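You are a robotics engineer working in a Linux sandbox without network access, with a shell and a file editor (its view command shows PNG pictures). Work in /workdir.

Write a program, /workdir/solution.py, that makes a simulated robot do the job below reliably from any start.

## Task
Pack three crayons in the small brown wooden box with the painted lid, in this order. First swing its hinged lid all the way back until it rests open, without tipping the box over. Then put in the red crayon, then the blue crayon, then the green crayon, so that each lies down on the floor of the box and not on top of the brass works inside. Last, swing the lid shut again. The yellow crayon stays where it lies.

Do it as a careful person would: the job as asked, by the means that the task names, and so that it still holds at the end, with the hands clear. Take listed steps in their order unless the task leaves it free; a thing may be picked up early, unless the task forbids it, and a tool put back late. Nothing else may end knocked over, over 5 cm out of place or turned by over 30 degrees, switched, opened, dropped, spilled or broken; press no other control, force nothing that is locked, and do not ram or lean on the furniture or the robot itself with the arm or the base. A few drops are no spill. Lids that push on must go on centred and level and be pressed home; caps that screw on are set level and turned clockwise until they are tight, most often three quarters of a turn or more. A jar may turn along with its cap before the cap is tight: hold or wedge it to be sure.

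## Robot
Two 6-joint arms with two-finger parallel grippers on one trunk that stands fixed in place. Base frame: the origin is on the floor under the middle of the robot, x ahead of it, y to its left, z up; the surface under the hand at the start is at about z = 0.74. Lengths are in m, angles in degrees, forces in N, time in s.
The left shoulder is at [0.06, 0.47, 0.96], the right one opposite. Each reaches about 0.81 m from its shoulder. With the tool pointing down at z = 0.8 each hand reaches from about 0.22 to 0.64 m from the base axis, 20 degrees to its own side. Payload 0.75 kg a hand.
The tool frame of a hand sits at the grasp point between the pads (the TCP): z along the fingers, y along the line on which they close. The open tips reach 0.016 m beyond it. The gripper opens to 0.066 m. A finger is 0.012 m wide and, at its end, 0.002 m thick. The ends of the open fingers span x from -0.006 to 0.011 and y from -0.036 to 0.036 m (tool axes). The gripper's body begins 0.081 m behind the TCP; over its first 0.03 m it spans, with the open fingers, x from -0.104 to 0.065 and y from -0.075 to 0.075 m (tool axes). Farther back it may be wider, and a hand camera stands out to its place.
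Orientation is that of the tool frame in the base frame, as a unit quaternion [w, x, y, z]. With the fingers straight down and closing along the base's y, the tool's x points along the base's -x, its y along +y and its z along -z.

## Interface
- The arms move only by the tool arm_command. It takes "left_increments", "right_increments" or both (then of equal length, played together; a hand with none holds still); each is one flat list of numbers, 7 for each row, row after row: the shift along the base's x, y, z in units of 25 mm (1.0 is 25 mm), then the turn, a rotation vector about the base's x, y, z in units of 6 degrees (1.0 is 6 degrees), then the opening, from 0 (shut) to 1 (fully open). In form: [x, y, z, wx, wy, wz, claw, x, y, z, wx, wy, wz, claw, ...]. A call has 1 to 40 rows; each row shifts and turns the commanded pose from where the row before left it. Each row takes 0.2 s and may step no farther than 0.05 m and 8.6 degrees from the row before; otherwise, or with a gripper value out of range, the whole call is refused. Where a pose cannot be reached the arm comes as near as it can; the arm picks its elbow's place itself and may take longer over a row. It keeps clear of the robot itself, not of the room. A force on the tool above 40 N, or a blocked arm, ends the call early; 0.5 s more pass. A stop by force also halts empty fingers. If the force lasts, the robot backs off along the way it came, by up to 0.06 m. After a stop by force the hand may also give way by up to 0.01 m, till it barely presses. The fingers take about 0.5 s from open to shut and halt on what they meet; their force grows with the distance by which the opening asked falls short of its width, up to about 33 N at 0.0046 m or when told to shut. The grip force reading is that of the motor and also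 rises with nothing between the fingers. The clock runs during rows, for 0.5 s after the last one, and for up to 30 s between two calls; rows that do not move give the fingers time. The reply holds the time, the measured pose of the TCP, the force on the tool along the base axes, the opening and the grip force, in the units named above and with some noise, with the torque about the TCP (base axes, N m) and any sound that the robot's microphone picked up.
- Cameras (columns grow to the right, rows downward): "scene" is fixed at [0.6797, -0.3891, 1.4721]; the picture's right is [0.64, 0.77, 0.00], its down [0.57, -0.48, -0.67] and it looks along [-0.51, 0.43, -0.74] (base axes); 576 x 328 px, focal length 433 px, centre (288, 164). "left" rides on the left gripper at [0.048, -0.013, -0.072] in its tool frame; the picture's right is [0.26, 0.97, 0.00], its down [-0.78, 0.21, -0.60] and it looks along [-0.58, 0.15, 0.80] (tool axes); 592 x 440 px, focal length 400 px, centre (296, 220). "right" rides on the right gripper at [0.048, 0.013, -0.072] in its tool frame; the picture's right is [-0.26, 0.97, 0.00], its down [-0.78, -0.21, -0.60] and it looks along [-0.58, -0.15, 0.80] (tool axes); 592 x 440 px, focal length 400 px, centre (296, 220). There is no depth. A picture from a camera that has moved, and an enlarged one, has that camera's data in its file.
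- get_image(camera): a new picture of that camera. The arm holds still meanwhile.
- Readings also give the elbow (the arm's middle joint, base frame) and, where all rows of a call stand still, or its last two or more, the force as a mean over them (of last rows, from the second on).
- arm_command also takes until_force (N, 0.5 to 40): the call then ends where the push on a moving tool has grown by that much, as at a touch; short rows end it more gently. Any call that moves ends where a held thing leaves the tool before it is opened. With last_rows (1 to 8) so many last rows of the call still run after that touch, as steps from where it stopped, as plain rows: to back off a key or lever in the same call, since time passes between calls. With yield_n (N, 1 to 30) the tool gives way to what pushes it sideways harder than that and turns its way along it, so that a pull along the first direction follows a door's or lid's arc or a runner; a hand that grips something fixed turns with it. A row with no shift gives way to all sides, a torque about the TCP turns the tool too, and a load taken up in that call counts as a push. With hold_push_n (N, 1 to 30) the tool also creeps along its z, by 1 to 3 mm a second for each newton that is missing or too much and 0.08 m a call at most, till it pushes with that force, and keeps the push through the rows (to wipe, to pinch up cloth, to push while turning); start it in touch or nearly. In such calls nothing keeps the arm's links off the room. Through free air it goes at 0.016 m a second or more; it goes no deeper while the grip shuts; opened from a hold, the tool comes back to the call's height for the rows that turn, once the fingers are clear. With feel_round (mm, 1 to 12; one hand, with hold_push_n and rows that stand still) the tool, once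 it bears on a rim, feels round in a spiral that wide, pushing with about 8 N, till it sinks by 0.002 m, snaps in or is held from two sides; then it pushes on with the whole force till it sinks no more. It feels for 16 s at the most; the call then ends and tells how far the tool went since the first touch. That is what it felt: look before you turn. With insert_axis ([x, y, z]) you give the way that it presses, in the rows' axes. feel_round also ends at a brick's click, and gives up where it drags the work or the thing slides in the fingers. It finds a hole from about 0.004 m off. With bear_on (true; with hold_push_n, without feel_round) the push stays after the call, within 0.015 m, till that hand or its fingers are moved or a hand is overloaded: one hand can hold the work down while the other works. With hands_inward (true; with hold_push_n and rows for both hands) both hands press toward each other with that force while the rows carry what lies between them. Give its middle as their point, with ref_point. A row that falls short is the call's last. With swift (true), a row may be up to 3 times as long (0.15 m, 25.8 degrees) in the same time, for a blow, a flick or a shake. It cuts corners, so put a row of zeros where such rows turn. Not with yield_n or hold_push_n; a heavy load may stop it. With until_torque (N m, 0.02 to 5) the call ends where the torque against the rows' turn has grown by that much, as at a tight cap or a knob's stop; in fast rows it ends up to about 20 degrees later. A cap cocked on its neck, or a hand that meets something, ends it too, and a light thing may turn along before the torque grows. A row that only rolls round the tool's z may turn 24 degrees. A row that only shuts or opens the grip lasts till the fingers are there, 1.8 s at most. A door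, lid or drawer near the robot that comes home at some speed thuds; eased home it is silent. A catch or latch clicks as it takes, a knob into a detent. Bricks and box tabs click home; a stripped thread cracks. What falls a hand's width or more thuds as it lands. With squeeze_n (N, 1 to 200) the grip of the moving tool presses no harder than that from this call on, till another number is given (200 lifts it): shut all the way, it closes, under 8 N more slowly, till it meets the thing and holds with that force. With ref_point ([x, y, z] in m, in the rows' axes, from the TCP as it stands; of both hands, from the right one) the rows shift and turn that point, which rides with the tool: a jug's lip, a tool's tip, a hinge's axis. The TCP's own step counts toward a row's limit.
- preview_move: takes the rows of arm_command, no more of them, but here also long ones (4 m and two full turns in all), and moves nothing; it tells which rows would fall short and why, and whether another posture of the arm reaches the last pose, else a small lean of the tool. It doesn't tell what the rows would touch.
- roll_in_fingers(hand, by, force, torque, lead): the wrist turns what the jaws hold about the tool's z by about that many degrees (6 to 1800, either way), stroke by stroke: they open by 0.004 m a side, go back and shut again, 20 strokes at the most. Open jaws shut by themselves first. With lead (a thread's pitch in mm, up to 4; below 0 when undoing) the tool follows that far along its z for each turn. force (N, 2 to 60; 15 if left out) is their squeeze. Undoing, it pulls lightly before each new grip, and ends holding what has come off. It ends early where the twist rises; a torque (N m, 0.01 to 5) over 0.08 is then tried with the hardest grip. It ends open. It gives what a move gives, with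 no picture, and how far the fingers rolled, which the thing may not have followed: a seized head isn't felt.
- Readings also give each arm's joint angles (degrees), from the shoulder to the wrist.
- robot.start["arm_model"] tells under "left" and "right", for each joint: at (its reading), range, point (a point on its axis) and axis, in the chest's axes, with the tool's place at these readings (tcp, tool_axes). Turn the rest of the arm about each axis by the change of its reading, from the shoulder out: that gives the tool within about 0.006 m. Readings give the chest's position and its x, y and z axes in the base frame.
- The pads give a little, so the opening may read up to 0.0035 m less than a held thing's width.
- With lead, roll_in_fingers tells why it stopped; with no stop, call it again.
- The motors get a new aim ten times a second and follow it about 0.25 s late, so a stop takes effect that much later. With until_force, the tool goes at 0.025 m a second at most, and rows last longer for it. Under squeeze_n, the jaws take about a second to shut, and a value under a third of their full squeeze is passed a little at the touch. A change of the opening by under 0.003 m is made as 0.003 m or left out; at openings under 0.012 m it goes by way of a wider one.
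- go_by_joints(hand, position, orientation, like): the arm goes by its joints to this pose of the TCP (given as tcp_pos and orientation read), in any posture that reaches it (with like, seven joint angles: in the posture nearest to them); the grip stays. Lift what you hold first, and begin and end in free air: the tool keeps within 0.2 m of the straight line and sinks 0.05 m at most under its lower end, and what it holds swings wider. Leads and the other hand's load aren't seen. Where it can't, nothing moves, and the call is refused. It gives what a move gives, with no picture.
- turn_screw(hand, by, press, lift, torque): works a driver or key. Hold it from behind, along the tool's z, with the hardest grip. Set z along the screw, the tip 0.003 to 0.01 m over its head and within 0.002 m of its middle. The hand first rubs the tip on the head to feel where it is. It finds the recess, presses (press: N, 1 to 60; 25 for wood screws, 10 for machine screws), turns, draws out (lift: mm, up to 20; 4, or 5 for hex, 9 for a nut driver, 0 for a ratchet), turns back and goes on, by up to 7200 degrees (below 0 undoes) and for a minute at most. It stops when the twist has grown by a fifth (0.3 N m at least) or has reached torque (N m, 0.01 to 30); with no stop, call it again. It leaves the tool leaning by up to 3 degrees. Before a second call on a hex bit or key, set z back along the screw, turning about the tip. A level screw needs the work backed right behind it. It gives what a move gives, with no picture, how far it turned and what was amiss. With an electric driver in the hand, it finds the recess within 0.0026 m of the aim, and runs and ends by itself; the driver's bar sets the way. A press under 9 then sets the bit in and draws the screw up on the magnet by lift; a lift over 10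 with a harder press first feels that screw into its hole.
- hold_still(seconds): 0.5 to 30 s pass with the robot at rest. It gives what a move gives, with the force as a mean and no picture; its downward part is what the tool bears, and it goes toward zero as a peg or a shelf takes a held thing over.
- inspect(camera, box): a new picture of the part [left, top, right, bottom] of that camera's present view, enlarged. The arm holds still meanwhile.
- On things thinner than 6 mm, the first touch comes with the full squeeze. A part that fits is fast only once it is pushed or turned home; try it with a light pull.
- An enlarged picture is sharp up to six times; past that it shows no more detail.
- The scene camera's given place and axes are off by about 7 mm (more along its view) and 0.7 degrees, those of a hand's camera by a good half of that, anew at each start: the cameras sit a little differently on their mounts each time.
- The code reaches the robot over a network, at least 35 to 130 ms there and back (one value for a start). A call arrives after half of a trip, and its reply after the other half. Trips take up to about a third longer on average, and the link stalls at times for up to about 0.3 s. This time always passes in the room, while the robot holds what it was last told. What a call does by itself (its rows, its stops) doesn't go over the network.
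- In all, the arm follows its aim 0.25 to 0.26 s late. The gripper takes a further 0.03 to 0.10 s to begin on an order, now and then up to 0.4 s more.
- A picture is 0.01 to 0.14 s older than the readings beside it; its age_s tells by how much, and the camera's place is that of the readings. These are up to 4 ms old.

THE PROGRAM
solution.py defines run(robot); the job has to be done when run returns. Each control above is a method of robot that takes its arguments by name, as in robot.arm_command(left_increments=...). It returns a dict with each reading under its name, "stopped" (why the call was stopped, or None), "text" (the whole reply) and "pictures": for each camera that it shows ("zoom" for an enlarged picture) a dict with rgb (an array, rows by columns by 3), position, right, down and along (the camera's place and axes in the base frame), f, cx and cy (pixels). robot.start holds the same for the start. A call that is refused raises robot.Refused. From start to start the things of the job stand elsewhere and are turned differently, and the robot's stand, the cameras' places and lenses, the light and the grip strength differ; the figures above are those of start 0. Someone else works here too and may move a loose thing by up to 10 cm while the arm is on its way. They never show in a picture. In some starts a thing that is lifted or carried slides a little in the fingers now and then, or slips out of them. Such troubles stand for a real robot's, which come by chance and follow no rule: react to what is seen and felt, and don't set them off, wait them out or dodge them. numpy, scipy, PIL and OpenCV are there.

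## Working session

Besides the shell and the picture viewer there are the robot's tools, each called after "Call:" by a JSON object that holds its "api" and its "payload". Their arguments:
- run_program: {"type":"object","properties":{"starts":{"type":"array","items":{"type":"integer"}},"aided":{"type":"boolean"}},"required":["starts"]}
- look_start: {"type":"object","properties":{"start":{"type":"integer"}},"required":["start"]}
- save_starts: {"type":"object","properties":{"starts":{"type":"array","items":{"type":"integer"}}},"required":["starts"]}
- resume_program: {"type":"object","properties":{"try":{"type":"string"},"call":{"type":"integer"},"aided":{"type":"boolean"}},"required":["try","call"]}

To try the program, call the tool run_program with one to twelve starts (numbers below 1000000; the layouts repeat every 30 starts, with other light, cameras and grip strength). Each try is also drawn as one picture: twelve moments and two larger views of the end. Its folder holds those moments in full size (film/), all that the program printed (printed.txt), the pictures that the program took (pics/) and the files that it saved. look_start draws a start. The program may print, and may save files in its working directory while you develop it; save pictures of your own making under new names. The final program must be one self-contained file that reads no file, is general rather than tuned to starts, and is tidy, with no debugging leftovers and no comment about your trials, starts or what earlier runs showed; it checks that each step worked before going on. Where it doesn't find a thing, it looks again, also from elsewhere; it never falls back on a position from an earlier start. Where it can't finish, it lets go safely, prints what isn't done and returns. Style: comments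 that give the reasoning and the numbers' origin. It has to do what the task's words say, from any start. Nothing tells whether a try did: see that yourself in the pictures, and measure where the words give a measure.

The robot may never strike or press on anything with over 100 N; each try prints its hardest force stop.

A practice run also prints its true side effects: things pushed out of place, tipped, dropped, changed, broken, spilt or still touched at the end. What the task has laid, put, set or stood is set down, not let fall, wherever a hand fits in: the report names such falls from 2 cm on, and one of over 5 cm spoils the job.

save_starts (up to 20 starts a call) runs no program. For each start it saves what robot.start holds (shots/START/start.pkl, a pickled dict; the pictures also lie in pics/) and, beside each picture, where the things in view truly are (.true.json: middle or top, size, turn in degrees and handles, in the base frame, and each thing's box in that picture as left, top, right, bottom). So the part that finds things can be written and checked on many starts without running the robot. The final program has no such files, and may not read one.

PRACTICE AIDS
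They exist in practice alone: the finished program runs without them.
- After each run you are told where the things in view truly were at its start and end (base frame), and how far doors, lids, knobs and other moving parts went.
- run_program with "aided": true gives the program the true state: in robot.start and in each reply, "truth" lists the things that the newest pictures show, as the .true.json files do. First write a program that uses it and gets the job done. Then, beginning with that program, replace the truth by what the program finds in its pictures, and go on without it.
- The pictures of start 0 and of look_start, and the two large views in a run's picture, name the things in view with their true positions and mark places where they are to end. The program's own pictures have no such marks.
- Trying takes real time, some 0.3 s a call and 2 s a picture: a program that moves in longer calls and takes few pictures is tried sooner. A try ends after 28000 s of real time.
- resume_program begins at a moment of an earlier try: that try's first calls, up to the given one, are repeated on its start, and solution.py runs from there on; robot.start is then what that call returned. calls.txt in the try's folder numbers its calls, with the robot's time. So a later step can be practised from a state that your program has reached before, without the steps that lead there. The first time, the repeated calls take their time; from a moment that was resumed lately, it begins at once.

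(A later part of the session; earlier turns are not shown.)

```bash
cd /workdir; sed -n 1,420p src/p7*.py
```

```text
# ---------------------------------------------------------------------------
# Looking and getting about
# ---------------------------------------------------------------------------

COLOURS = ("red", "blue", "green", "yellow")
# On the box's floor a crayon's axis is 25 mm over the table, on the lowest part of the works 39 mm.
FLOOR_LIMIT = 33 * MM
PARKED = {hand: shift([0.30, side * 0.42, 1.09]) @ DOWN for hand, side in zip(HANDS, (1, -1))}


def nearer_first(point):
    return sorted(HANDS, key=lambda hand: length(point - SHOULDER[hand]))


def raised(hand, tool, by):
    """A pose so much higher, drawn in towards the shoulder if that is out of reach."""
    higher = shift(by * EZ) @ tool
    arm = carry(higher, -WRIST_TO_TCP * EZ) - SHOULDER[hand]
    q = joints(hand, shift(-unit(arm) * max(length(arm) - LONGEST_REACH + 0.012, 0)) @ higher)
    # The rolls stay as they are, since they may be near the ends of their ranges.
    q[[3, 5]] = joints(hand, tool)[[3, 5]]
    return forward(hand, q)


class Workplace:
    """The robot with all it knows of the table."""

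    def __init__(self, robot):
        self.robot, self.belief = robot, Belief()
        self.arms = {hand: Arm(robot, hand, self.belief) for hand in HANDS}
        self.out = set(HANDS)     # the hands that are not parked
        self.gains, self.lenses = {}, {}
        self.machine = None
        self.surveyor = None      # the hand that measured the box last
        self.witness = None       # the hand that measured a crayon last
        self.lid_range = []       # angles that the lid may have, from a touch till the next look
        self.loose = {}           # colour: pose of a crayon on the table
        self.packed = {}          # colour: pose of a crayon in the box frame
        self.spots = []           # poses where crayons have lain
        self.expected = None      # the hand that last took a crayon to the box, and to which slot
        self.held = None          # the crayon in the working hand's tool frame

    def room(self, without=None):
        box = self.belief.box()
        crayons = {**self.loose, **{colour: box @ pose for colour, pose in self.packed.items()}}
        crayons.pop(without, None)
        return Room(box, self.lid_range or [self.belief.lid()], self.machine, crayons.values(), self.spots)

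    def develop(self, picture, camera):
        """A picture as a colour-balanced view in which the robot's own parts are masked."""
        arm = self.arms.get(camera)
        view = View(picture, camera, arm and arm.q)
        self.gains[camera] = green_gain(view.rgb) or self.gains.get(camera, 1.0)
        view.rgb[..., 1] *= self.gains[camera]
        if arm and arm.opening == FULL_OPENING:
            self.belief.see_fingers(view)
        view.pose = self.belief.camera(view)
        if arm:
            mask_fingers(view, self.belief.mount(camera), arm.width)
        else:
            mask_robot(view, {hand: each.q for hand, each in self.arms.items()}, self.machine)
        return view

    def picture(self, camera):
        return self.develop(self.robot.get_image(camera=camera)["pictures"][camera], camera)

    def close_up(self, middle, radius):
        """The scene camera's enlarged view of this ball of space."""
        lens = self.lenses["scene"]
        half = min(radius * lens.f / length(middle - origin(lens.pose)), lens.size[1] / 2)
        centre = np.clip(lens.project(middle), half, lens.size - half)
        reply = self.robot.inspect(camera="scene", box=np.rint([*centre - half, *centre + half]).astype(int).tolist())
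        return self.develop(reply["pictures"]["zoom"], "scene")

    def park(self, hands=HANDS):
        for hand in hands:
            if hand in self.out:
                self.route(hand, PARKED[hand])
                self.out.discard(hand)

    def route(self, hand, tool):
        arm, offsets = self.arms[hand], self.belief.get((hand, "joints"))
        risk, path = plan_route(self.room(), hand, arm.q + offsets, self.belief.readings(hand, tool) + offsets,
                                max(arm.opening, arm.width), self.held)
        if risk > 1: note('route risk', hand, risk) #DEV
        if not arm.aim_known:
            arm.synchronise()
        arm.follow(path - offsets, BRISK)

    def travel(self, hand, tool, opening=None):
        """Bring a hand to a pose, with the other one out of the way and the fingers narrow meanwhile."""
        arm = self.arms[hand]
        self.park([other for other in HANDS if other != hand])
        self.out.add(hand)
        if opening is not None and opening < arm.opening:
            arm.grip(opening)
        self.route(hand, tool)
        if opening is not None and opening > arm.opening:
            arm.grip(opening)

    def look_at(self, hand, points, distance, seen=None, unlike=()):
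        cost, tool = plan_view(self.room(), hand, self.lenses[hand], points, self.arms[hand].q, distance,
                               seen, [origin(view.pose) for view in unlike])
        if cost > 3: note('view cost', hand, cost) #DEV
        if cost > 9:
            raise Setback(f"the {hand} hand cannot get a view")
        self.travel(hand, tool, FULL_OPENING)
        return self.picture(hand)

    def views_of_table(self):
        """Ever more pictures of the table: from the scene camera, then from over each part of it."""
        self.park()
        yield self.picture("scene")
        patch = lattice(block((-90, 90), (-90, 90), (0, 0)), (3, 3, 1))
        around_box = carry(self.belief.box(), np.array([(0, 13, 0), (14, 0, 0), (0, -12, 0), (-14, 0, 0)]) / 100)
        for spot in [(0.3, y, TABLE_Z) for y in (0.28, 0.1, -0.08, -0.26)] + list(around_box):
            with contextlib.suppress(Setback):
                yield self.look_at(nearer_first(spot)[0], patch + spot, 0.33)

    def get_ready(self):
        """Calibrate on the first pictures, find machine and box, and park both hands."""
        views = [self.develop(self.robot.start["pictures"][camera], camera) for camera in (*HANDS, "scene")]
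        for view in views:
            self.lenses[view.camera] = lens = copy.copy(view)
            lens.pose = view.pose if view.camera == "scene" else self.belief.mount(view.camera)
        self.machine = find_machine(views)
        self.belief.reset("box", find_box(views, 0.0)[0], BOX_GUESS)
        for hand, arm in self.arms.items():
            arm.synchronise()
            arm.move(raised(hand, arm.tool(), 0.05), BRISK)
        self.park()
        views.append(self.picture("scene"))
        self.first_views = views + [self.picture(hand) for hand in HANDS]
        self.machine = find_machine(self.first_views, self.machine)
        note('machine', machine=self) #DEV
        self.locate_box(views)
        for colour in COLOURS:
            self.notice(views, colour)

    def notice(self, views, colour, least=0.45):
        """Note where a crayon lies on the table, if these views show it."""
        for view in views:
            view.pose = self.belief.camera(view)
        place, score = max((find_crayon_on_table(view, colour) for view in views), key=lambda found: found[1])
        note('notice', colour, score, place) #DEV
        if score > least:
            self.loose[colour] = crayon_pose(place)
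            self.spots.append(self.loose[colour])
        return score > least

    # -- the box ------------------------------------------------------------

    def box_points(self):
        lid = carry(lid_pose(self.belief.lid()), corners(LID))
        return carry(self.belief.box(), np.vstack([lattice(BODY, (3, 2, 2)), lid]))

    def locate_box(self, views):
        """Search these views, and then new ones, for the box."""
        views = list(views)
        for view in itertools.chain([None], self.views_of_table()):
            views += [view] if view else []
            if not views:
                continue
            place, score = find_box(views, self.belief.lid())
            trial = self.belief.copy()
            trial.reset("box", place, BOX_GUESS)
            shares = [trial.see_box(view) for view in reversed(views)]
            note('locate box', score, shares) #DEV
            if score > 0.3 and max(shares) > 0.6:
                return self.belief.adopt(trial)
        raise Setback("the box is nowhere to be seen")

    def track_box(self, view, nudge=1.0, search=True):
        """Follow the box in a new view: it may have been nudged by some mm or, with search, been moved
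        far by someone. Tells whether it was seen."""
        def fit(angle, place=None):
            trial = self.belief.copy()
            trial.loosen("box", nudge * np.array([MM, MM, 0.6 * DEG]))
            trial.loosen("lid", [0.3 * nudge * DEG])
            if self.lid_range:
                trial.reset("lid", angle, [5 * DEG])
            if place is not None:
                trial.reset("box", place, BOX_GUESS)
            share = trial.see_box(view)
            view.pose = trial.camera(view)
            return share and share + 0.3 * brass_score(view, trial.box(), trial.lid()), share, trial

        angles = self.lid_range or [self.belief.lid()]
        merit, share, best = max(map(fit, angles), key=first)
        for angle in {angles[0], angles[-1]} if search and share < 0.8 else ():
            view.pose = self.belief.camera(view)
            place, score = find_box([view], angle, self.belief.get("box"))
            far = fit(angle, place) if score > 0.3 else (0, 0, None)
            note('  far', score, far[:2], merit) #DEV
            if far[0] > merit + 0.12 and far[1] > 0.65:
                merit, share, best = far
        if share:
            self.belief.adopt(best)
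            self.lid_range = []
        view.pose = self.belief.camera(view)
        note('track', view.camera, share, merit - share, box=self) #DEV
        return share > 0

    def survey_box(self, hand, nudge=1.0):
        """Measure box and lid from two sides with the hand that is going to work on them."""
        views, tried = [], []
        for _ in range(5):
            tried.append(self.look_at(hand, self.box_points(), 0.27, self.share_shown(corners(COMB) + 4 * MM * EZ), tried))
            if self.track_box(tried[-1], 1.0 if views else nudge):
                views.append(tried[-1])
                if len(views) == 2:
                    self.surveyor = hand
                    return views
            elif not views:
                self.locate_box([])
        raise Setback("the box cannot be made out")

    # -- crayons ------------------------------------------------------------

    def shown_in_box(self, view):
        to_box = inverse(self.belief.box())
        return lambda points: seen_inside_box(carry(to_box, origin(view.pose)), self.belief.lid(),
                                              carry(to_box, points))

    def share_shown(self, places):
        """For camera places, the share of these places in the box that they see, if it is open."""
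        to_box, lid = inverse(self.belief.box()), self.belief.lid()
        return lambda eyes: seen_inside_box(carry(to_box, eyes)[:, None], lid, places).mean(1) if lid > 1 else 1

    def crayon(self):
        return crayon_pose(self.belief.get("crayon"))

    def measure_on_table(self, colour, hand=None):
        """Look closely where a crayon was last seen; tells whether it lies thereabouts."""
        pose = self.loose.pop(colour)
        around = carry(pose, lattice(block((-55, 55), (-30, 30), (0, 0)), (5, 3, 1)))
        self.witness = hand or nearer_first(origin(pose))[0]
        view = self.look_at(self.witness, around, 0.19)
        if not self.notice([view], colour):
            return False
        self.belief.reset("crayon", crayon_place(self.loose.pop(colour)), [0.012, 0.012, 0.2 * MM, 6 * DEG, 0.2 * DEG])
        share = self.belief.see_crayon(view, colour)
        note('on table', colour, share, crayon=self) #DEV
        if not share:
            return False
        self.loose[colour] = self.crayon()
        for other in set(COLOURS) - {colour, *self.packed}:
            self.notice([view], other, 0.75)
        return True

    def measure_in_box(self, colour, hand, slot=None):
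        """Look into the box, or one slot, from several sides; tells whether the crayon is in or on it."""
        places = lattice(block((-66, 66), (-41, 41), (27, 27)), (5, 4, 1))
        if slot:
            middle, inward = SLOTS[slot]
            places = middle + lattice(block((-40, 40), (-3, 3), (3, 3)), (5, 2, 1)) @ [np.cross(inward, EZ), inward, EZ]
        points = np.vstack([places, lattice(BODY, (2, 2, 2))[1::2]])
        views, from_box, self.surveyor, self.witness = [], [], hand, hand
        for nudge in (3.0, 0.2, 0.2, 0.2):
            views.append(self.look_at(hand, carry(self.belief.box(), points), 0.24, self.share_shown(places), views))
            self.track_box(views[-1], nudge)
            from_box.append(copy.copy(views[-1]))
            from_box[-1].pose = inverse(self.belief.box()) @ views[-1].pose
            if len(views) > 1:
                place, score = find_crayon_in_box(from_box, colour, self.belief.lid())
                self.belief.reset("crayon", crayon_place(self.belief.box() @ crayon_pose(place)),
                                  [MM, MM, 2 * MM, DEG, 2 * DEG])
                note('in box', colour, score, crayon=self) #DEV
                if score < 0.25 or abs(place[2] - FLOOR_LIMIT) > 3 * MM:
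                    break
        return score > 0.25

    def locate_crayon(self, colour):
        """Find a crayon on the table or in the box and measure its pose."""
        if colour in self.loose and self.measure_on_table(colour):
            return
        for number, view in enumerate(self.views_of_table()):
            if self.notice([view], colour, 0.3) and self.measure_on_table(colour):
                return
            if number == 4 and self.measure_in_box(colour, nearer_first(origin(self.belief.box()))[0]):
                return
        raise Setback(f"the {colour} crayon is nowhere to be seen")


# ---------------------------------------------------------------------------
# The job
# ---------------------------------------------------------------------------

LID_AJAR = 55 * DEG     # from here on the fingers can get under the lid to push it
TOO_COSTLY = 8.0
FLUSH = 1.7 * MM        # a crayon that seems farther than this from the wall has rolled onto an edge


class Job(Workplace):
    def __init__(self, robot):
        super().__init__(robot)
        self.carried = None       # the colour of the crayon taken last,
        self.taken_from = None    # where it lay,
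        self.first_held = None    # how it sat in the fingers then,
        self.entries = 0          # and how often it has been brought to the box since
        self.flush = FLUSH        # how near to the wall a crayon must seem to be pressed home

    def back_out(self):
        """After a setback, take the working hand straight back from whatever it touches."""
        for hand in self.out:
            arm = self.arms[hand]
            if self.held is not None and arm.width < CRAYON_RADIUS:
                self.held = None
            with contextlib.suppress(Setback):
                if self.held is None and arm.opening < arm.width - 4 * MM:
                    arm.grip(min(arm.width + 0.012, FULL_OPENING))
                if origin(arm.tool())[2] < TABLE_Z + 0.21:
                    arm.move(raised(hand, backed_off(arm.tool(), STAND_OFF), 0))

    # -- the lid ------------------------------------------------------------

    def plan_lid(self, goal):
        """The hand, planner and end angle for the next part of the lid's way."""
        angle, room = self.belief.lid(), self.room()
        pinch = goal > angle and angle < LID_AJAR - 15 * DEG
        planner, options = plan_pinch if pinch else plan_push, []
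        for extra, end in enumerate([LID_AJAR] if pinch else [goal, (angle + goal) / 2]):
            for hand in sorted(nearer_first(origin(room.box)), key=lambda hand: hand not in self.out):
                options.append((planner(room, hand, angle, end)[0] + 0.5 * extra, hand, planner, end))
                if options[-1][0] < 0.5 + 0.5 * extra:
                    return options[-1][1:]
        return min(options, key=first)[1:]

    def swing_lid(self, goal):
        """Tell whether the lid is at the goal; if not, take it a part of the way."""
        if self.lid_range:
            self.survey_box(self.surveyor, 5.0)
        if self.belief.lid() > LID_OPEN - 2 * DEG if goal else self.belief.lid() < 1.2 * DEG:
            return True
        hand, planner, end = self.plan_lid(goal)
        if hand != self.surveyor:
            views = self.survey_box(hand)
            self.machine = find_machine(self.first_views + views, self.machine)
            note('machine', machine=self) #DEV
        start = self.belief.lid()
        cost, tools = planner(self.room(), hand, start, end)
        note(planner.__name__, hand, cost, start / DEG, end / DEG) #DEV
        if cost > TOO_COSTLY:
            raise Setback("no hand can get at the lid")
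        (self.pinch_lid if planner is plan_pinch else self.push_lid)(hand, tools, start, end)
        return False

    def expect_lid(self, start, end):
        self.lid_range = list(np.linspace(start, end, 2 + int(abs(end - start) / (14 * DEG))))
        self.belief.reset("lid", end, [5 * DEG])

    def approach_box(self, hand, tool, opening=None):
        """Go to a pose given in the box frame, making sure on the way that the box is still there."""
        box = self.belief.box()
        clear = max(TABLE_Z + 0.24 - origin(box @ tool)[2], 0.03)
        for goal in (raised(hand, box @ tool, clear), box @ tool):
            self.travel(hand, goal, opening)
            self.track_box(self.close_up(carry(box, 0.08 * EZ), 0.17), 0.3)
            if displacement(BODY, box, self.belief.box()) > 0.012:
                self.surveyor = None
                raise Setback("the box has been moved")

    def pinch_lid(self, hand, tools, start, end):
        """Pinch the tab from its sides, where it can swivel between the pads, and follow its arc."""
        arm = self.arms[hand]
        self.approach_box(hand, backed_off(tools(start), STAND_OFF), TAB_OPENING)
        self.track_box(self.picture(hand), 0.3, search=False)
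        path = self.belief.box() @ tools(np.linspace(start, end, 12))
        arm.move(backed_off(path[0], [0.026, 0.016]))
        arm.move(path[0], CREEPING)
        arm.settle(path[0])
        arm.grip(0, squeeze_n=12)
        note('tab width', arm.width, miss=(arm, path[0])) #DEV
        if not 0.03 < arm.width < 0.046:
            raise Setback("the fingers missed the tab")
        self.expect_lid(start, end)
        arm.move(path[1:], 5 * MM, touching=True)
        arm.grip(TAB_OPENING)
        arm.move(backed_off(arm.tool(), STAND_OFF))

    def push_lid(self, hand, tools, start, end):
        """Push the lid round with shut fingers; at either stop ease it home with 4 mm to spare."""
        arm = self.arms[hand]
        self.approach_box(hand, backed_off(tools(start, PUSH_GAP), STAND_OFF), 0)
        box = self.belief.box()
        path = box @ tools(np.linspace(start, end, 12))
        self.expect_lid(start, end)
        arm.move(box @ tools(start, PUSH_GAP))
        arm.move(path[:-1], 6 * MM, touching=True)
        arm.move(box @ tools(end, -4 * MM), 2 * MM, touching=True)
        note('pushed', miss=(arm, box @ tools(end, -4 * MM))) #DEV
        arm.move(backed_off(box @ tools(end, PUSH_GAP), [0, STAND_OFF]))

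    # -- the crayons --------------------------------------------------------

    def free_slots(self):
        return [slot for slot, (middle, _) in SLOTS.items()
                if all(length(origin(pose) - middle) > 0.03 for pose in self.packed.values())]

    def is_packed(self, colour):
        """Whether the crayon just measured lies flat on the box's floor."""
        pose = inverse(self.belief.box()) @ self.crayon()
        if distance_to(HOLLOW, origin(pose)) < 2 * MM and origin(pose)[2] < FLOOR_LIMIT and abs(pose[2, 0]) < 0.17:
            self.packed[colour] = pose
        return colour in self.packed

    def slot_beside(self):
        """The free slot along which the crayon just measured lies, if any, and how far it is off the wall."""
        ends = carry(inverse(self.belief.box()) @ self.crayon(), along_crayon([-30, 30]))
        for slot in self.free_slots():
            middle, inward = SLOTS[slot]
            offsets = (ends - middle) @ inward
            if slot != "rear" and -4 * MM < offsets.min() and offsets.max() < 0.028 and 0.02 < ends[:, 2].mean() < 0.056:
                return slot, offsets.mean()
        return None, None

    def pack(self, colour):
        """Look where a crayon is, and tell whether it is packed; if not, bring it a step nearer."""
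```

```bash
cd /workdir; sed -n 420,660p src/p7*.py
```

```text
        """Look where a crayon is, and tell whether it is packed; if not, bring it a step nearer."""
        if self.held is not None:
            # After a setback with the crayon still in hand: one more try, then a fresh grasp.
            if self.expected and self.entries < 2:
                self.put_in(*self.expected)
            else:
                self.lay_down(self.taken_from)
        if self.expected is None or not self.measure_in_box(colour, *self.expected):
            self.locate_crayon(colour)
        self.expected = None
        if self.is_packed(colour):
            return True
        slot, offset = self.slot_beside()
        if slot in ENDS and offset < self.flush:
            self.press_home(slot)
        elif slot:
            self.sweep_to_wall(slot, offset)
        else:
            self.fetch(colour)
        return False

    def fetch(self, colour):
        """Bring the crayon just measured into the easiest free slot, or first to a handier place."""
        room, crayon, slots = self.room(without=colour), self.crayon(), self.free_slots()
        # An end is worth its press only when the long strips are taken or hard to get at.
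        extra = {slot: 1 + min(plan_finger(room, hand, slot)[0] for hand in HANDS) if slot in ENDS else 0
                 for slot in slots}

        def best(lying):
            options = [(*plan_packing(room, hand, slot, lying), hand, slot) for hand in HANDS for slot in slots]
            return min(((cost + extra[rest[-1]] - min(extra.values()), *rest) for cost, *rest in options), key=first)

        cost, hold, roll, hand, slot = best(crayon)
        note('direct', colour, cost, hand, slot, hold / [1, DEG, MM], roll / DEG) #DEV
        if cost > 1.3:
            easier, hold_then, _, taker, _ = best(None)
            if easier + 0.7 < cost and self.relay(colour, room, crayon, taker, hold_then, cost - easier):
                return
        if cost > TOO_COSTLY:
            raise Setback(f"no hand can bring the {colour} crayon into the box")
        if hand != self.surveyor:
            self.survey_box(hand, 0.3)
        self.take(colour, hand, hold, roll)
        self.put_in(hand, slot)

    def relay(self, colour, room, crayon, taker, hold, worth):
        """Lay a crayon where it can be taken with a better hold, if that costs less than it is worth."""
        self.park()
        views = self.first_views[:2] + [self.picture("scene")]
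        cost, hold, roll, spot, giver = min(
            ((*plan_relay(room, hand, crayon, taker, hold, views), hand) for hand in HANDS), key=first)
        note('relay', cost, giver, taker, hold / [1, DEG, MM], roll / DEG, crayon_place(spot)) #DEV
        if cost > min(worth, TOO_COSTLY):
            return False
        self.take(colour, giver, hold, roll)
        self.lay_down(spot)
        return True

    def take(self, colour, hand, hold, roll):
        arm, held = self.arms[hand], held_crayon(hold)
        planned = self.crayon()
        in_box = origin(planned)[2] > TABLE_Z + 0.015
        if hand != self.witness:
            found = (self.measure_in_box if in_box else self.measure_on_table)(colour, hand)
            if not found or displacement(CRAYON, planned, self.crayon()) > 0.025:
                raise Setback(f"the {colour} crayon is not where it was")
        self.travel(hand, backed_off(gripping(self.crayon(), held, roll), STAND_OFF), CRAYON_OPENING)
        view = self.picture(hand)
        self.belief.loosen("crayon", [2.5 * MM, 2.5 * MM, 0, 2 * DEG, 0])
        share = self.belief.see_crayon(view, colour, seen=self.shown_in_box(view) if in_box else None)
        note('hover', share, crayon=self) #DEV
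        if not share:
            raise Setback(f"the {colour} crayon is not where it was")
        grasp = gripping(self.crayon(), held, roll)
        arm.move(backed_off(grasp, [0.026, 0.014]))
        arm.settle(backed_off(grasp, 0.014), 1.5 * MM)
        # Aiming 2 mm too low lets the table itself set the depth of the grasp.
        arm.move(shift(-2 * MM * EZ) @ grasp, CREEPING, touching=True)
        note('down', miss=(arm, grasp)) #DEV
        arm.grip(0, squeeze_n=30)
        note('grip', arm.width, miss=(arm, grasp)) #DEV
        if not 7 * MM < arm.width < 12.5 * MM:
            raise Setback(f"the fingers missed the {colour} crayon")
        self.loose.pop(colour, None)
        self.carried, self.taken_from, self.entries = colour, self.crayon(), 0
        self.held = self.first_held = shift(carry(inverse(arm.tool()), origin(grasp)) * [1, 0, 1]) @ held
        arm.move(backed_off(grasp, STAND_OFF))

    def check_hold(self, hand):
        """Measure the crayon between the fingers anew, since it may have slid on the way."""
        arm, view = self.arms[hand], self.picture(hand)
        if arm.width < CRAYON_RADIUS:
            raise Setback(f"the {self.carried} crayon slipped out of the fingers")
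        before = self.held #DEV
        self.held = find_crayon_in_hand(view, self.belief.mount(hand), self.carried, self.held)
        note('hold', (crayon_place(inverse(before) @ self.held) / [MM, MM, MM, DEG, DEG]).round(1), held=(self, arm)) #DEV
        view.hide(carry(inverse(self.belief.mount(hand)) @ self.held, corners(CRAYON)), 3)
        return view

    def let_go(self, arm, opening):
        arm.grip(opening)
        self.held = None

    def lay_down(self, pose):
        """Set the held crayon down in this pose. If it has swivelled, the table swivels it back."""
        hand, = self.out
        arm, tool, self.expected = self.arms[hand], gripping(pose, self.first_held, 0), None
        self.travel(hand, backed_off(tool, STAND_OFF))
        arm.move(backed_off(tool, 0.012))
        arm.move(shift(-2 * MM * EZ) @ tool, CREEPING, touching=True)
        note('laid', miss=(arm, tool)) #DEV
        self.let_go(arm, CRAYON_OPENING)
        self.loose[self.carried] = pose
        arm.move(backed_off(tool, STAND_OFF))

    def put_in(self, hand, slot):
        """Slide the held crayon into a slot till its point stands on the floor, and let go."""
        arm = self.arms[hand]

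        def tools():
            return gripping(way_in(slot, entry), self.held, entry[2])

        def look():
            self.track_box(self.check_hold(hand), 0.3, search=False)
            if entry_cost(self.room(), hand, slot, self.held, entry[None])[0] > 2 * cost + 2:
                raise Setback(f"the {self.carried} crayon has slid in the fingers")

        self.expected, self.flush = (hand, slot), FLUSH
        self.entries += 1
        cost, entry = plan_entry(self.room(), hand, slot, self.held)
        note('entry', cost, entry / [1, DEG, DEG, MM]) #DEV
        if cost > TOO_COSTLY / self.entries:
            raise Setback(f"the {self.carried} crayon cannot go in as it is held")
        self.approach_box(hand, tools()[0])
        look()
        arm.move(self.belief.box() @ tools()[:2])
        look()
        arm.settle(self.belief.box() @ tools()[1])
        path = self.belief.box() @ tools()
        arm.move(path[2:], 2 * MM, touching=True)
        note('inserted', miss=(arm, path[-1]), held=(self, arm), peek=self) #DEV
        self.let_go(arm, RELEASE_OPENING)
        arm.move(backed_off(arm.tool(), STAND_OFF))

    def bring_finger(self, slot, way, span):
        """Bring a fingertip to the second point of a way; gives the arm, that tip, and the tool for points."""
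        cost, opening, tip, tools, hand = min(
            ((*plan_finger(self.room(), hand, slot, way, span), hand) for hand in HANDS),
            key=lambda option: option[0] + 0.5 * (option[-1] != self.surveyor))
        if cost > TOO_COSTLY:
            raise Setback("no finger can get at the crayon in the box")
        arm, self.expected = self.arms[hand], (hand, slot)
        if hand != self.surveyor:
            self.survey_box(hand, 0.3)
        self.approach_box(hand, tools(way[0]), opening)
        box = self.belief.box()
        arm.move(box @ tools(way[1] + [0, 2 * MM]))
        arm.settle(box @ tools(way[1]))
        return arm, tip, lambda points: box @ tools(points)

    def sweep_to_wall(self, slot, offset):
        """Nudge a crayon that lies askew or has rolled onto an edge flat against the slot's wall.
        The fingertip passes 4 mm over the comb and goes 3 mm too far, by which the box gives way."""
        start = offset + 13 * MM
        way = np.array([(start, 0.095), (start, 0.06), (start, 0.038), (3 * MM, 0.038), (9 * MM, 0.042)])
        middle = -8 * MM if slot in ENDS else carry(inverse(self.belief.box()), origin(self.crayon()))[0]
        arm, tip, tools = self.bring_finger(slot, way, middle + np.array([-8, 6]) * MM)
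        arm.move(tools(way[2]), CREEPING, touching=True)
        note('sweep', carry(inverse(self.belief.box()) @ arm.tool(), tip) / MM) #DEV
        arm.move(tools(way[3]), MM, touching=True)
        note('swept', carry(inverse(self.belief.box()) @ arm.tool(), tip) / MM) #DEV
        self.flush = 3 * FLUSH
        arm.move(tools(way[[4, 0]]), CREEPING)

    def press_home(self, slot):
        """Press the crayon that hangs at an end down to the floor. Under the 20 N of an ordinary
        push fit it eases through the pinch by a millimetre or two in each 8 s."""
        arm, tip, tools = self.bring_finger(slot, PRESS_WAY, PRESS_SPAN)

        def height():
            return carry(arm.tool(), tip)[2] - TABLE_Z

        def press(forces):
            # The crayon rolls over under a finger on its inner half, so the push leans towards the wall.
            lean = -EZ - 0.12 * self.belief.box()[:3, :3] @ SLOTS[slot][1]
            arm.bear_down(tools([PRESS_WAY[0, 0], height()]), tip, np.outer(forces, lean))

        arm.move(tools(PRESS_WAY[2]), 2 * MM, touching=True)
        force = 20
        press(np.linspace(0, force, 15))
        for _ in range(40):
            before = height()
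            press([force] * 30)
            note('press', force, carry(inverse(self.belief.box()) @ arm.tool(), tip) / MM) #DEV
            if before - height() < 0.3 * MM:
                if before < 0.036 or force > 22:
                    break
                force += 4
        self.flush = -np.inf   # if it still hangs, it has to be set straight first
        arm.move(tools(PRESS_WAY[0]))

    # -- all of it ----------------------------------------------------------

    def persist(self, attempt, *arguments):
        """Repeat an attempt until it reports that its step is done."""
        for _ in range(12):
            try:
                if attempt(*arguments):
                    return True
            except Setback as why:
                print("Setback:", why)
                self.back_out()
        return False

    def do(self):
        """Do the steps in their order; gives those that are left undone."""
        steps = [("open the lid", self.swing_lid, LID_OPEN),
                 *((f"pack the {colour} crayon", self.pack, colour) for colour in COLOURS[:3]),
                 ("shut the lid", self.swing_lid, 0.0)]
        with contextlib.suppress(Setback):
            self.get_ready()
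            while steps and self.persist(*steps[0][1:]):
                print("Done:", steps.pop(0)[0])
        with contextlib.suppress(Setback):
            if self.held is not None:
                self.lay_down(self.taken_from)
            self.park()
        return [step[0] for step in steps]


def run(robot):
    undone = Job(robot).do()
    if undone:
        print("Not done:", ", ".join(undone))
```

```bash
cd /workdir; cat src/p5*.py
```

```text
# ---------------------------------------------------------------------------
# Planning. Every limit adds a risk of exp(-room to spare / scale), so a sum of
# risks under about 1 keeps all of them; matters of taste are added to that sum.
# ---------------------------------------------------------------------------

# From shoulder to wrist, with the elbow bent by 24 degrees. In a straighter arm
# the joints' friction alone reads as the 40 N at which the robot stops.
LONGEST_REACH = 0.5925
JOINT_LOW = np.array([-120, -60, 0, -130, 14, -166]) * DEG
JOINT_HIGH = np.array([120, 68, 165, 130, 123, 166]) * DEG
CLUTTER_Z, TALL_CLUTTER_Z = TABLE_Z + 0.06, TABLE_Z + 0.25   # wool and trays; the lantern
FLOOR = block((-80, 80), (-55, 55), (0, 20))
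CRANK = block((80, 118), (0, 35), (5, 55))
SWEPT_BY_BOX = block((-80, 118), (-68, 90), (0, 190))
FINGER_POINTS = np.vstack([FINGER_END + part * (FINGER_WAIST - FINGER_END)
                           for part in (0, 0.1, 0.2, 0.33, 0.47, 0.63, 0.8, 1)] + [FINGER_ROOT])
PAD_MIDDLE, PAD_HALF, PAD_END = 3.1 * MM, 4.9 * MM, 16 * MM
TAB_OPENING, CRAYON_OPENING, RELEASE_OPENING = 0.060, 0.022, 0.015
STAND_OFF, PUSH_GAP = 0.035, 0.018


def danger(spare, scale):
    """exp(-spare / scale), continued as a straight line once the limit is well passed."""
    x = -np.asarray(spare) / scale
    return np.exp(np.minimum(x, 2)) * (1 + np.maximum(x - 2, 0))


def distance_to_box(points):
    """Distance from the walls, floor, works and crank (box frame). To the touch the barrel
    has domed ends, which the pictures do not show."""
    wall = np.stack([np.abs(distance_to(grown(HOLLOW, 4 * MM)[:, :2], points[..., :2])) - 4 * MM,
                     points[..., 2] - BODY[1, 2]], axis=-1)
    return np.minimum.reduce([
        length(np.maximum(wall, 0)) + 3 * np.minimum(wall.max(-1), 0),   # thin, but no way leads through it
        distance_to(BARREL_AXIS + np.outer([-1, 1], BARREL_HALF * EX), points) - BARREL_RADIUS,
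        *(distance_to(part, points) for part in (FLOOR, WORKS, CRANK))])


def distance_to_crayon(pose, points):
    return distance_to(block((-42, 40), (0, 0), (0, 0)), carry(inverse(pose), points)) - CRAYON_RADIUS


class Room:
    """What an arm must keep clear of: the box, the sewing machine, crayons, and clutter."""

    def __init__(self, box, lid_angles, machine, crayons, spots=()):
        self.box, self.lid_angles, self.machine, self.crayons = box, lid_angles, machine, list(crayons)
        self.spots = np.array([origin(pose)[:2] for pose in [box, *self.crayons, *spots]])

    def risk(self, hand, tools, opening, lid_angle=None, wary=0.0, held=None, low=False, on_tab=False):
        """The risk of each tool pose. With on_tab the fingers may touch the tab, with low
        they may go down to the table; wary widens all margins; held is a crayon in the tool."""
        shape = tools.shape[:-2]
        tools = tools.reshape(-1, 4, 4)
        q, wrist = joints(hand, tools), carry(tools, -WRIST_TO_TCP * EZ)
        total = (danger(LONGEST_REACH - length(wrist - SHOULDER[hand]), 4 * MM)
                 + danger(np.minimum(q - JOINT_LOW, JOINT_HIGH - q).min(1), 4 * DEG))
        near = total < 20
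        total[~near] += 200
        if near.any():
            wary, *angles = (np.broadcast_to(value, shape).ravel()[near] for value in
                             (wary, *(self.lid_angles if lid_angle is None else [lid_angle])))
            spheres = gripper_spheres(hand)
            forearm = np.linspace(wrist[near], elbow(hand, q[near]), 7, axis=1)[:, 1:-1]
            body = np.concatenate([carry(tools[near], spheres[:, :3]), forearm], axis=1)
            fingers = np.vstack(both_fingers(FINGER_POINTS, opening))
            if held is not None:
                fingers = np.vstack([fingers, carry(held, along_crayon([-48, 0, 20, 48]) + CRAYON_RADIUS * EZ)])
            total[near] += np.minimum(200, self._contact_risk(
                carry(tools[near], fingers), body, np.append(spheres[:, 3], [0.04] * 5),
                angles, on_tab, wary, low))
        return total.reshape(shape)

    def _contact_risk(self, fingers, body, radii, angles, on_tab, wary, low):
        def gaps(frame, distance):
            return (distance(carry(frame, fingers)).min(1) - wary,
                    (distance(carry(frame, body)) - radii).min(1) - wary)

        def from_cuboids(*cuboids):
            return lambda points: np.minimum.reduce([distance_to(c, points) for c in cuboids])

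        to_box = inverse(self.box)
        finger_gap, body_gap = gaps(to_box, distance_to_box)
        risk = danger(finger_gap + MM, 2 * MM) + danger(body_gap - 3 * MM, 4 * MM)
        lid = from_cuboids(LID) if on_tab else from_cuboids(LID, TAB)
        finger_gap, body_gap = np.min([gaps(inverse(lid_pose(each)) @ to_box, lid) for each in angles], axis=0)
        risk += danger(finger_gap + MM, 1.2 * MM if on_tab else 2 * MM) + danger(body_gap - 3 * MM, 4 * MM)
        risk += danger(np.minimum(*gaps(np.eye(4), from_cuboids(DECK))) - 8 * MM, 5 * MM)
        if self.machine is not None:
            machine = from_cuboids(MACHINE_FRAME, MACHINE_LEVER, MACHINE_BED - 15 * MM * EZ, SILL, WALL)
            risk += danger(np.minimum(*gaps(inverse(self.machine), machine)) - 12 * MM, 8 * MM)
        lowest = fingers[..., 2].min(1) - wary
        for pose in self.crayons if lowest.min() < CLUTTER_Z else ():
            risk += danger(distance_to_crayon(pose, fingers).min(1) - wary, 2 * MM)
        risk += danger(lowest - (TABLE_Z - 10 * MM if low else TABLE_Z + 15 * MM), 2 * MM)
        # Away from the things of the job nothing was surveyed, so the hand stays high there.
        away = length(body[:, :-5, None, :2] - self.spots).min(-1)
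        ceiling = np.clip(CLUTTER_Z + away - 0.22, CLUTTER_Z, TALL_CLUTTER_Z)
        return risk + danger((body[:, :-5, 2] - radii[:-5] - ceiling).min(1) - wary, 5 * MM)


def plan(cost, low, high, count=1500, rounds=50, size=48):
    """The least cost within these bounds and its parameters, by differential evolution."""
    rng = np.random.default_rng(count)
    crowd = scatter(low, high, count)
    values = cost(crowd)
    for _ in range(rounds):
        order = np.argsort(values)[:size]
        crowd, values = crowd[order], values[order]
        good, a, b = (crowd[rng.integers(among, size=size)] for among in (size // 5, size, size))
        young = crowd + rng.uniform(0.4, 0.9, (size, 1)) * (good - crowd + a - b)
        young = np.clip(np.where(rng.random(crowd.shape) < 0.85, young, crowd), low, high)
        tried = cost(young)
        crowd, values = np.where((tried < values)[:, None], young, crowd), np.minimum(tried, values)
    return values.min(), crowd[values.argmin()]


def backed_off(tool, by):
    return tool @ shift(-np.multiply.outer(by, EZ))


def plan_route(room, hand, start, goal, opening, held=None):
    """Joint angles along a safe way between two postures, and its risk."""
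    steps = np.linspace(0, 1, 21)
    # The straight way in joint space, bent by two humps whose sizes are searched for.
    humps = np.stack([np.interp(steps, [0, 0.25, 0.75, 1], peak) for peak in ([0, 1, 0, 0], [0, 0, 1, 0])], 1)
    ends = origin(forward(hand, [start, goal]))

    def route(p):
        bends = np.zeros((len(p), 2, 6))
        bends[..., [0, 1, 2, 4]] = p.reshape(-1, 2, 4)
        return start + np.outer(steps, goal - start) + humps @ bends

    def risk(p):
        tools = forward(hand, route(p))
        wary = np.minimum(0.25 * length(origin(tools)[..., None, :] - ends).min(-1), 0.025)
        risks = room.risk(hand, tools, opening, wary=wary, held=held)
        return np.maximum(risks - np.maximum(risks[:, :1] * (1 - steps) ** 3, risks[:, -1:] * steps ** 3), 0).max(1)

    bends = np.zeros(8)
    if risk(bends[None])[0] > 0.3:
        most = np.array([20, 35, 35, 30] * 2) * DEG
        _, bends = plan(lambda p: risk(p) + 0.3 * length(p), -most, most, 100, 12, 20)
    return risk(bends[None])[0], route(bends[None])[0]


def plan_view(room, hand, lens, points, q, distance=0.22, seen=None, unlike=()):
    """A tool pose whose camera sees these points past its open fingers.

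    lens is a view whose pose is the camera's mount; seen(eyes) gives the share of the
    points that shows from there; unlike lists camera places to keep away from.
    """
    middle = points.mean(0)

    def tools(p):
        turned = turn(p[:, :3] * [1, 1, 0]) @ turn(EZ, p[:, 2]) @ DOWN
        aim = origin(lens.pose) + lens.rays(p[:, 3:5] * lens.size) * p[:, 5:]
        return shift(middle) @ turned @ shift(-aim)

    def cost(p):
        poses = tools(p)
        eyes = origin(poses @ lens.pose)
        missed = 1 - lens.shows(lens.project(carry(inverse(poses), points)), 25).mean(1)
        return (room.risk(hand, poses, FULL_OPENING, wary=15 * MM) + 4 * missed
                + (4 * (1 - seen(eyes)) if seen else 0) + 2 * np.log(p[:, 5] / distance) ** 2
                + sum(2.5 * danger(length(unit(eyes - middle) - unit(eye - middle)), 0.25) for eye in unlike[-2:])
                + 2 * (1 - unit(eyes - middle)[:, 2]) + 0.06 * length(joints(hand, poses) - q))

    value, best = plan(cost, [-0.9, -0.9, -4, 0.35, 0.15, 0.7 * distance],
                       [0.9, 0.9, 4, 0.65, 0.6, 1.6 * distance], 2000, 25)
    return value, tools(best[None])[0]


def blend(p, start, end, angles):
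    """Parameters at these lid angles, from those at the start (first half) and at the end."""
    part = np.clip((np.asarray(angles) - start) / (end - start), 0, 1)[..., None]
    at_start, at_end = np.split(p, 2, axis=-1)
    return at_start * (1 - part) + at_end * part


def leaning(p):
    """The tool's attitude for a lean about x, a lean about y and a twist, from straight down."""
    return turn(EX, p[..., 0]) @ turn(EY, p[..., 1]) @ turn(EZ, p[..., 2]) @ DOWN


# The spot on each side of the tab that the pads should cover: near its free end,
# so that the fingertips clear the lid while the tab swivels between them.
TAB_SIDES = np.array([(-20, -64, 76.5), (20, -64, 76.5)]) * MM


def plan_pinch(room, hand, start, end):
    """How to raise the lid by its tab: the cost, and the tool in the box frame for lid angles."""
    angles = np.linspace(start, end, 4)

    def tools(p, at):
        p = blend(p, start, end, at)
        return (shift(carry(lid_pose(at), TAB_SIDES.mean(0))) @ leaning(p)
                @ shift(-p[..., 3:4] * EX - p[..., 4:5] * EZ))

    def cost(p):
        local = tools(p[:, None], angles)
        sides = carry(inverse(local) @ lid_pose(angles), TAB_SIDES)
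        depth = PAD_END - sides[..., 2]
        on_pad = np.minimum(depth, PAD_HALF + 0.25 * depth - np.abs(sides[..., 0] - PAD_MIDDLE))
        askew = length((sides[..., 0, :] - sides[..., 1, :])[..., ::2]) / (20 * MM)
        poses = room.box @ local
        ends = np.concatenate([poses[:, ::3], backed_off(poses[:, ::3], STAND_OFF)], axis=1)
        return ((room.risk(hand, poses, 0.042, angles, on_tab=True)
                 + danger(on_pad.min(-1) - MM, 1.5 * MM)).max(1)
                + 0.5 * room.risk(hand, ends, TAB_OPENING, np.tile(angles[::3], 2), on_tab=True).max(1)
                + (askew ** 2 + 20 * local[..., 1, 1] ** 2).mean(1)   # a skew grip would turn the box
                + 0.03 * (p[:, 0] ** 2 + p[:, 5] ** 2))

    options = []
    for twist in (-90 * DEG, 90 * DEG):
        low = [-75 * DEG, -35 * DEG, twist - 20 * DEG, 0, -3 * MM]
        high = [75 * DEG, 35 * DEG, twist + 20 * DEG, 6 * MM, 13 * MM]
        options.append(plan(cost, low * 2, high * 2))
    value, best = min(options, key=first)
    note('   pinch',hand,value,(best*([1/DEG]*3+[1000]*2+[1/DEG]*3+[1000]*2)).round()) #DEV
    return value, lambda at: tools(best, at)


SHUT_FINGERS = np.vstack(both_fingers(np.linspace(FINGER_END, FINGER_WAIST, 21)[:14].reshape(-1, 3), 0))


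def plan_push(room, hand, start, end):
    """How to push the lid round with shut fingers: the cost, and the tool in the box frame
    for lid angles and a gap between fingers and lid."""
    angles = np.linspace(start, end, 5)
    face, side = (LID[1, 2], 1) if end < start else (LID[0, 2], -1)

    def sunk(local, rim):
        """How deep the fingers reach through the lid's face, not counting so wide a rim."""
        points = carry(local, SHUT_FINGERS)
        over = (np.abs(points[..., :2]) < LID[1, :2] - rim).all(-1)
        return np.where(over, side * (face - points[..., 2]), -0.05).max(-1)

    def on_lid(p, at):
        p = blend(p, start, end, at)
        return (shift(p[..., 3:4] * EX + p[..., 4:5] * EY + face * EZ) @ turn(EX, at) @ leaning(p)
                @ shift(-PAD_MIDDLE * EX - PAD_END * EZ))

    def tools(p, at, gap):
        local = on_lid(p, at)
        return lid_pose(at) @ shift(np.multiply.outer(side * (sunk(local, MM) + gap), EZ)) @ local

    def spread(p):
        """The twist and the place along the hinge at the end count from those at the start."""
        return p + np.hstack([0 * p[:, :5], p[:, :5] * [0, 0, 1, 1, 0]])

    def cost(p):
        each = spread(p)[:, None]
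        local = on_lid(each, angles)
        # Where a finger's flank meets the lid's edge, it must not slope so that it rides over it.
        slope = (sunk(local, MM) - sunk(local, 11 * MM)) / (10 * MM)
        clear = room.box @ tools(each, angles[::4], PUSH_GAP)
        ends = np.concatenate([clear, backed_off(clear, STAND_OFF)], axis=1)
        return ((room.risk(hand, room.box @ tools(each, angles, 6 * MM), 0, angles) + 0.5 * slope ** 4).max(1)
                + 0.5 * room.risk(hand, ends, 0, np.tile(angles[::4], 2), wary=3 * MM).max(1)
                + 0.05 * ((p[:, [0, 1, 5, 6, 7]] ** 2).sum(1) + (p[:, 3] / 0.05) ** 2)
                + 0.1 * ((p[:, 9] - p[:, 4]) / 0.02) ** 2 + 0.3 * ramp(np.abs(each[:, 0, 8]), 0.06, 0.08))

    high = np.array([75 * DEG, 70 * DEG, 4, 66 * MM, -25 * MM, 75 * DEG, 70 * DEG, 1, 5 * MM, -25 * MM])
    low = np.where(high < 0, -48 * MM, -high)
    value, best = plan(cost, low, high)
    note('   push',hand,value,(best*([1/DEG]*3+[1000]*2+[1/DEG]*3+[1000]*2)).round()) #DEV
    return value, lambda at, gap=0.0: tools(spread(best[None])[0], at, gap)


# The four strips of floor around the works: where a crayon lies in each, against the wall, and
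# the way in from that wall. Each takes one crayon. The front one is 13 mm wide and the rear
# one 16 mm. At the ends the barrel leaves a pinch of 9 mm, with room again under it.
SLOTS = {"front": (np.array([0, -42, 25]) * MM, EY), "rear": (np.array([0, 42, 25]) * MM, -EY),
         "crank end": (np.array([67, 0, 25]) * MM, -EX), "far end": (np.array([-67, 0, 25]) * MM, EX)}
ENDS = ("crank end", "far end")

# The fingers fit into none of them, so the crayon goes in aslant till its point rests on the
# floor, and only then is let go. The point's way there: back, in from the wall, and up. Just
# over the comb it brushes the wall, which guides it more exactly than the arm could.
WAY_IN = np.array([(20, 12, 75), (10, 5, 32), (7, -1.5, 21), (3, -0.5, 7), (0, 0, 0.5)]) * MM

# A hold: which way round, the crayon's pitch between the pads, and where along it they sit.
HOLD_LOW, HOLD_HIGH = [-1, -42 * DEG, -35 * MM], [1, 42 * DEG, -8 * MM]
# An entry: which way along the strip, the slope, the roll about the crayon, how far the point goes.
ENTRY_LOW, ENTRY_HIGH = [-1, 24 * DEG, -40 * DEG, 37 * MM], [1, 50 * DEG, 40 * DEG, 54 * MM]


def either_way(p):
    return np.where(p > 0, 1.0, -1.0)


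def held_crayon(hold):
    """The crayon in the tool frame; its axis is 4.5 mm up from the fingertips' lowest corner."""
    way, pitch, spot = np.moveaxis(hold, -1, 0)
    depth = (4.5 * MM - PAD_HALF * np.abs(np.sin(pitch))) / np.cos(pitch)
    return (shift(PAD_MIDDLE * EX + np.multiply.outer(PAD_END - depth, EZ)) @ turn(EZ, np.pi * (way > 0))
            @ turn(EY, -pitch) @ shift(-np.multiply.outer(spot, EX)))


def gripping(crayon, held, roll):
    """The tool pose that has the crayon in this pose."""
    return crayon @ turn(EX, np.pi + roll) @ inverse(held)


def way_in(slot, entry):
    """The crayon's poses (box frame) along WAY_IN."""
    middle, inward = SLOTS[slot]
    way, slope, roll, point = np.moveaxis(entry[..., None, :], -1, 0)
    if slot in ENDS:
        # The point goes to the front wall, so that the blunt end clears the rear one.
        way, point = np.full_like(way, -inward[0]), HOLLOW[1, 1] - 2 * MM - CRAYON_RADIUS * np.sin(slope)
    along = either_way(way)[..., None] * np.cross(EZ, inward)
    # To the touch a crayon is a square bar, so it needs more room when it is rolled.
    half = CRAYON_RADIUS * (np.cos(roll) + np.abs(np.sin(roll)))
    points = (middle + along * (point - WAY_IN[:, 0])[..., None]
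              + inward * (WAY_IN[:, 1] + half - CRAYON_RADIUS)[..., None]
              + EZ * (WAY_IN[:, 2] + half * np.cos(slope) - CRAYON_RADIUS)[..., None])
    # The rear strip has room to keep the fingers off the wall by a slight skew.
    heading = np.arctan2(along[..., 1], along[..., 0]) + either_way(way) * (slot == "rear") * 4 * DEG
    return shift(points) @ turn(EZ, heading) @ turn(EY, slope) @ shift(-CRAYON_HALF * EX)


def entry_cost(room, hand, slot, held, entry):
    crayons = room.box @ way_in(slot, entry)[:, [0, 2, -1]]
    tools = gripping(crayons, held[..., None, :, :], entry[:, 2:3])
    point = carry(crayons[:, -1], CRAYON_HALF * EX)[:, None]
    lying = point - unit(crayons[:, -1:, :3, 0] * [1, 1, 0]) * np.linspace(0.005, 0.09, 12)[:, None]
    crowding = sum(danger(distance_to_crayon(other, lying).min(1) - CRAYON_RADIUS, 2 * MM)
                   for other in room.crayons)
    return (room.risk(hand, tools, RELEASE_OPENING).max(1) + crowding
            + ((entry[:, 1] - 24 * DEG) / (40 * DEG)) ** 2 + ((entry[:, 3] - 47 * MM) / (30 * MM)) ** 2
            + (entry[:, 2] / ((100 if slot == "rear" else 13) * DEG)) ** 2)


def grasp_cost(room, hand, crayon, hold, roll):
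    """The cost of taking a crayon from this pose, or of laying it there."""
    tools = gripping(crayon, held_crayon(hold), roll)
    way = np.stack([tools, backed_off(tools, STAND_OFF)], axis=1)
    return (room.risk(hand, way, CRAYON_OPENING, low=True).max(1)
            + 0.3 * (roll / (15 * DEG)) ** 2 + 0.3 * hold[:, 1] ** 2 + 0.1 * ((hold[:, 2] + 0.022) / 0.02) ** 2
            + 0.15 * (hold[:, 0] > 0))   # that way round the fingers hide most of it from their camera


def plan_packing(room, hand, slot, crayon=None):
    """The cost of bringing a crayon into a slot with one hand, the hold, and the roll of the
    grasp. Without a crayon it is the cost for one that lies just right."""
    def cost(p):
        total = entry_cost(room, hand, slot, held_crayon(p[:, :3]), p[:, 4:])
        return total + (0.6 * p[:, 1] ** 2 if crayon is None else grasp_cost(room, hand, crayon, p[:, :3], p[:, 3]))

    value, best = plan(cost, [*HOLD_LOW, -25 * DEG, *ENTRY_LOW], [*HOLD_HIGH, 25 * DEG, *ENTRY_HIGH], 1200, 35, 40)
    plan_packing.last=best #DEV
    return value, best[:3], best[3]


def plan_entry(room, hand, slot, held):
    """The cost of the best way into a slot for a crayon held like this, and that entry."""
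    return plan(lambda p: entry_cost(room, hand, slot, held, p), ENTRY_LOW, ENTRY_HIGH, 400, 20, 30)


# Ways of a fingertip: in from a slot's middle, and up from the table. It presses
# in front of the barrel's axis, or the crayon would see-saw over the barrel's end.
PRESS_WAY = np.array([(-0.5, 95), (-0.5, 60), (-0.5, 46), (-0.5, 32)]) * MM
PRESS_SPAN = np.array([-12, 10]) * MM


def plan_finger(room, hand, slot, way=PRESS_WAY, span=PRESS_SPAN):
    """How to take one fingertip along a way, somewhere in a span of the slot's length, with the other
    finger outside the wall. Gives the cost, the opening, that fingertip (tool frame), and the tool
    (box frame) for points of the way."""
    middle, inward = SLOTS[slot]
    across = np.abs(inward)

    def tip(p):
        side = either_way(leaning(p)[..., :3, 1] @ inward)
        return PAD_MIDDLE * EX + PAD_END * EZ + np.multiply.outer(side * (p[..., 4] / 2 + MM), EY)

    def tools(p, points):
        spots = middle * across + p[..., 3:4] * across[[1, 0, 2]] + np.asarray(points) @ [inward, EZ]
        return shift(spots) @ leaning(p) @ shift(-tip(p))

    def cost(p):
        return (room.risk(hand, room.box @ tools(p[:, None], way), p[0, 4], low=True).max(1) + 4 * p[:, 4]
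                + 0.4 * length(p[:, :2]) ** 2 + ((p[:, 3] - span[1]) / 0.025) ** 2)

    options = []
    for twist, opening in itertools.product(np.array([0, 180]) - 90 * across[0], (0.028, FULL_OPENING)):
        centre = np.array([0, 0, twist * DEG, span.mean(), opening])
        half = [*(25 + 20 * across[:2]) * DEG, 40 * DEG, np.ptp(span) / 2, 0]
        options.append(plan(cost, centre - half, centre + half, 200, 20, 20))
    value, best = min(options, key=first)
    note('   press', hand, slot, value, best / [DEG, DEG, DEG, MM, MM]) #DEV
    return value, best[4], tip(best), lambda points: tools(best, points)


def plan_relay(room, giver, crayon, taker, hold, views):
    """Where one hand should lay a crayon down so that a hand can take it with the given hold.
    Gives the cost, the first hand's hold and roll, and the crayon's new pose."""
    around = lattice(block((-75, 75), (-36, 36), (-5, -5)), (7, 5, 1))
    # The table is convex, so it surely is under every place between the things on it.
    hull = cv2.convexHull(room.spots.astype(np.float32))

    def laid(p):
        return on_table(p[..., 4:]) @ shift(CRAYON_RADIUS * EZ)

    def cost(p):
        poses, level = laid(p), np.zeros(len(p))
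        points = carry(poses, around)
        bare = np.max([evidence(view, "table", points[..., None, :], 0) for view in views], axis=0)
        gap = np.min([distance_to(SWEPT_BY_BOX, carry(inverse(room.box), points)),
                      *(distance_to_crayon(other, points) for other in room.crayons)], axis=(0, 2))
        inside = [cv2.pointPolygonTest(hull, spot, True) for spot in p[:, 4:6].tolist()]
        return (grasp_cost(room, giver, crayon, p[:, :3], p[:, 3])
                + grasp_cost(room, giver, poses, p[:, :3], level)
                + grasp_cost(room, taker, poses, np.tile(hold, (len(p), 1)), level)
                + 3 * (1 - bare.mean(1)) + danger(gap, 8 * MM) + danger(np.add(inside, 0.04), 0.015))

    value, best = plan(cost, [*HOLD_LOW, -35 * DEG, 0.29, -0.2, -4], [1, 42 * DEG, 0.015, 35 * DEG, 0.55, 0.25, 4])
    return value, best[:3], best[3], laid(best)
```

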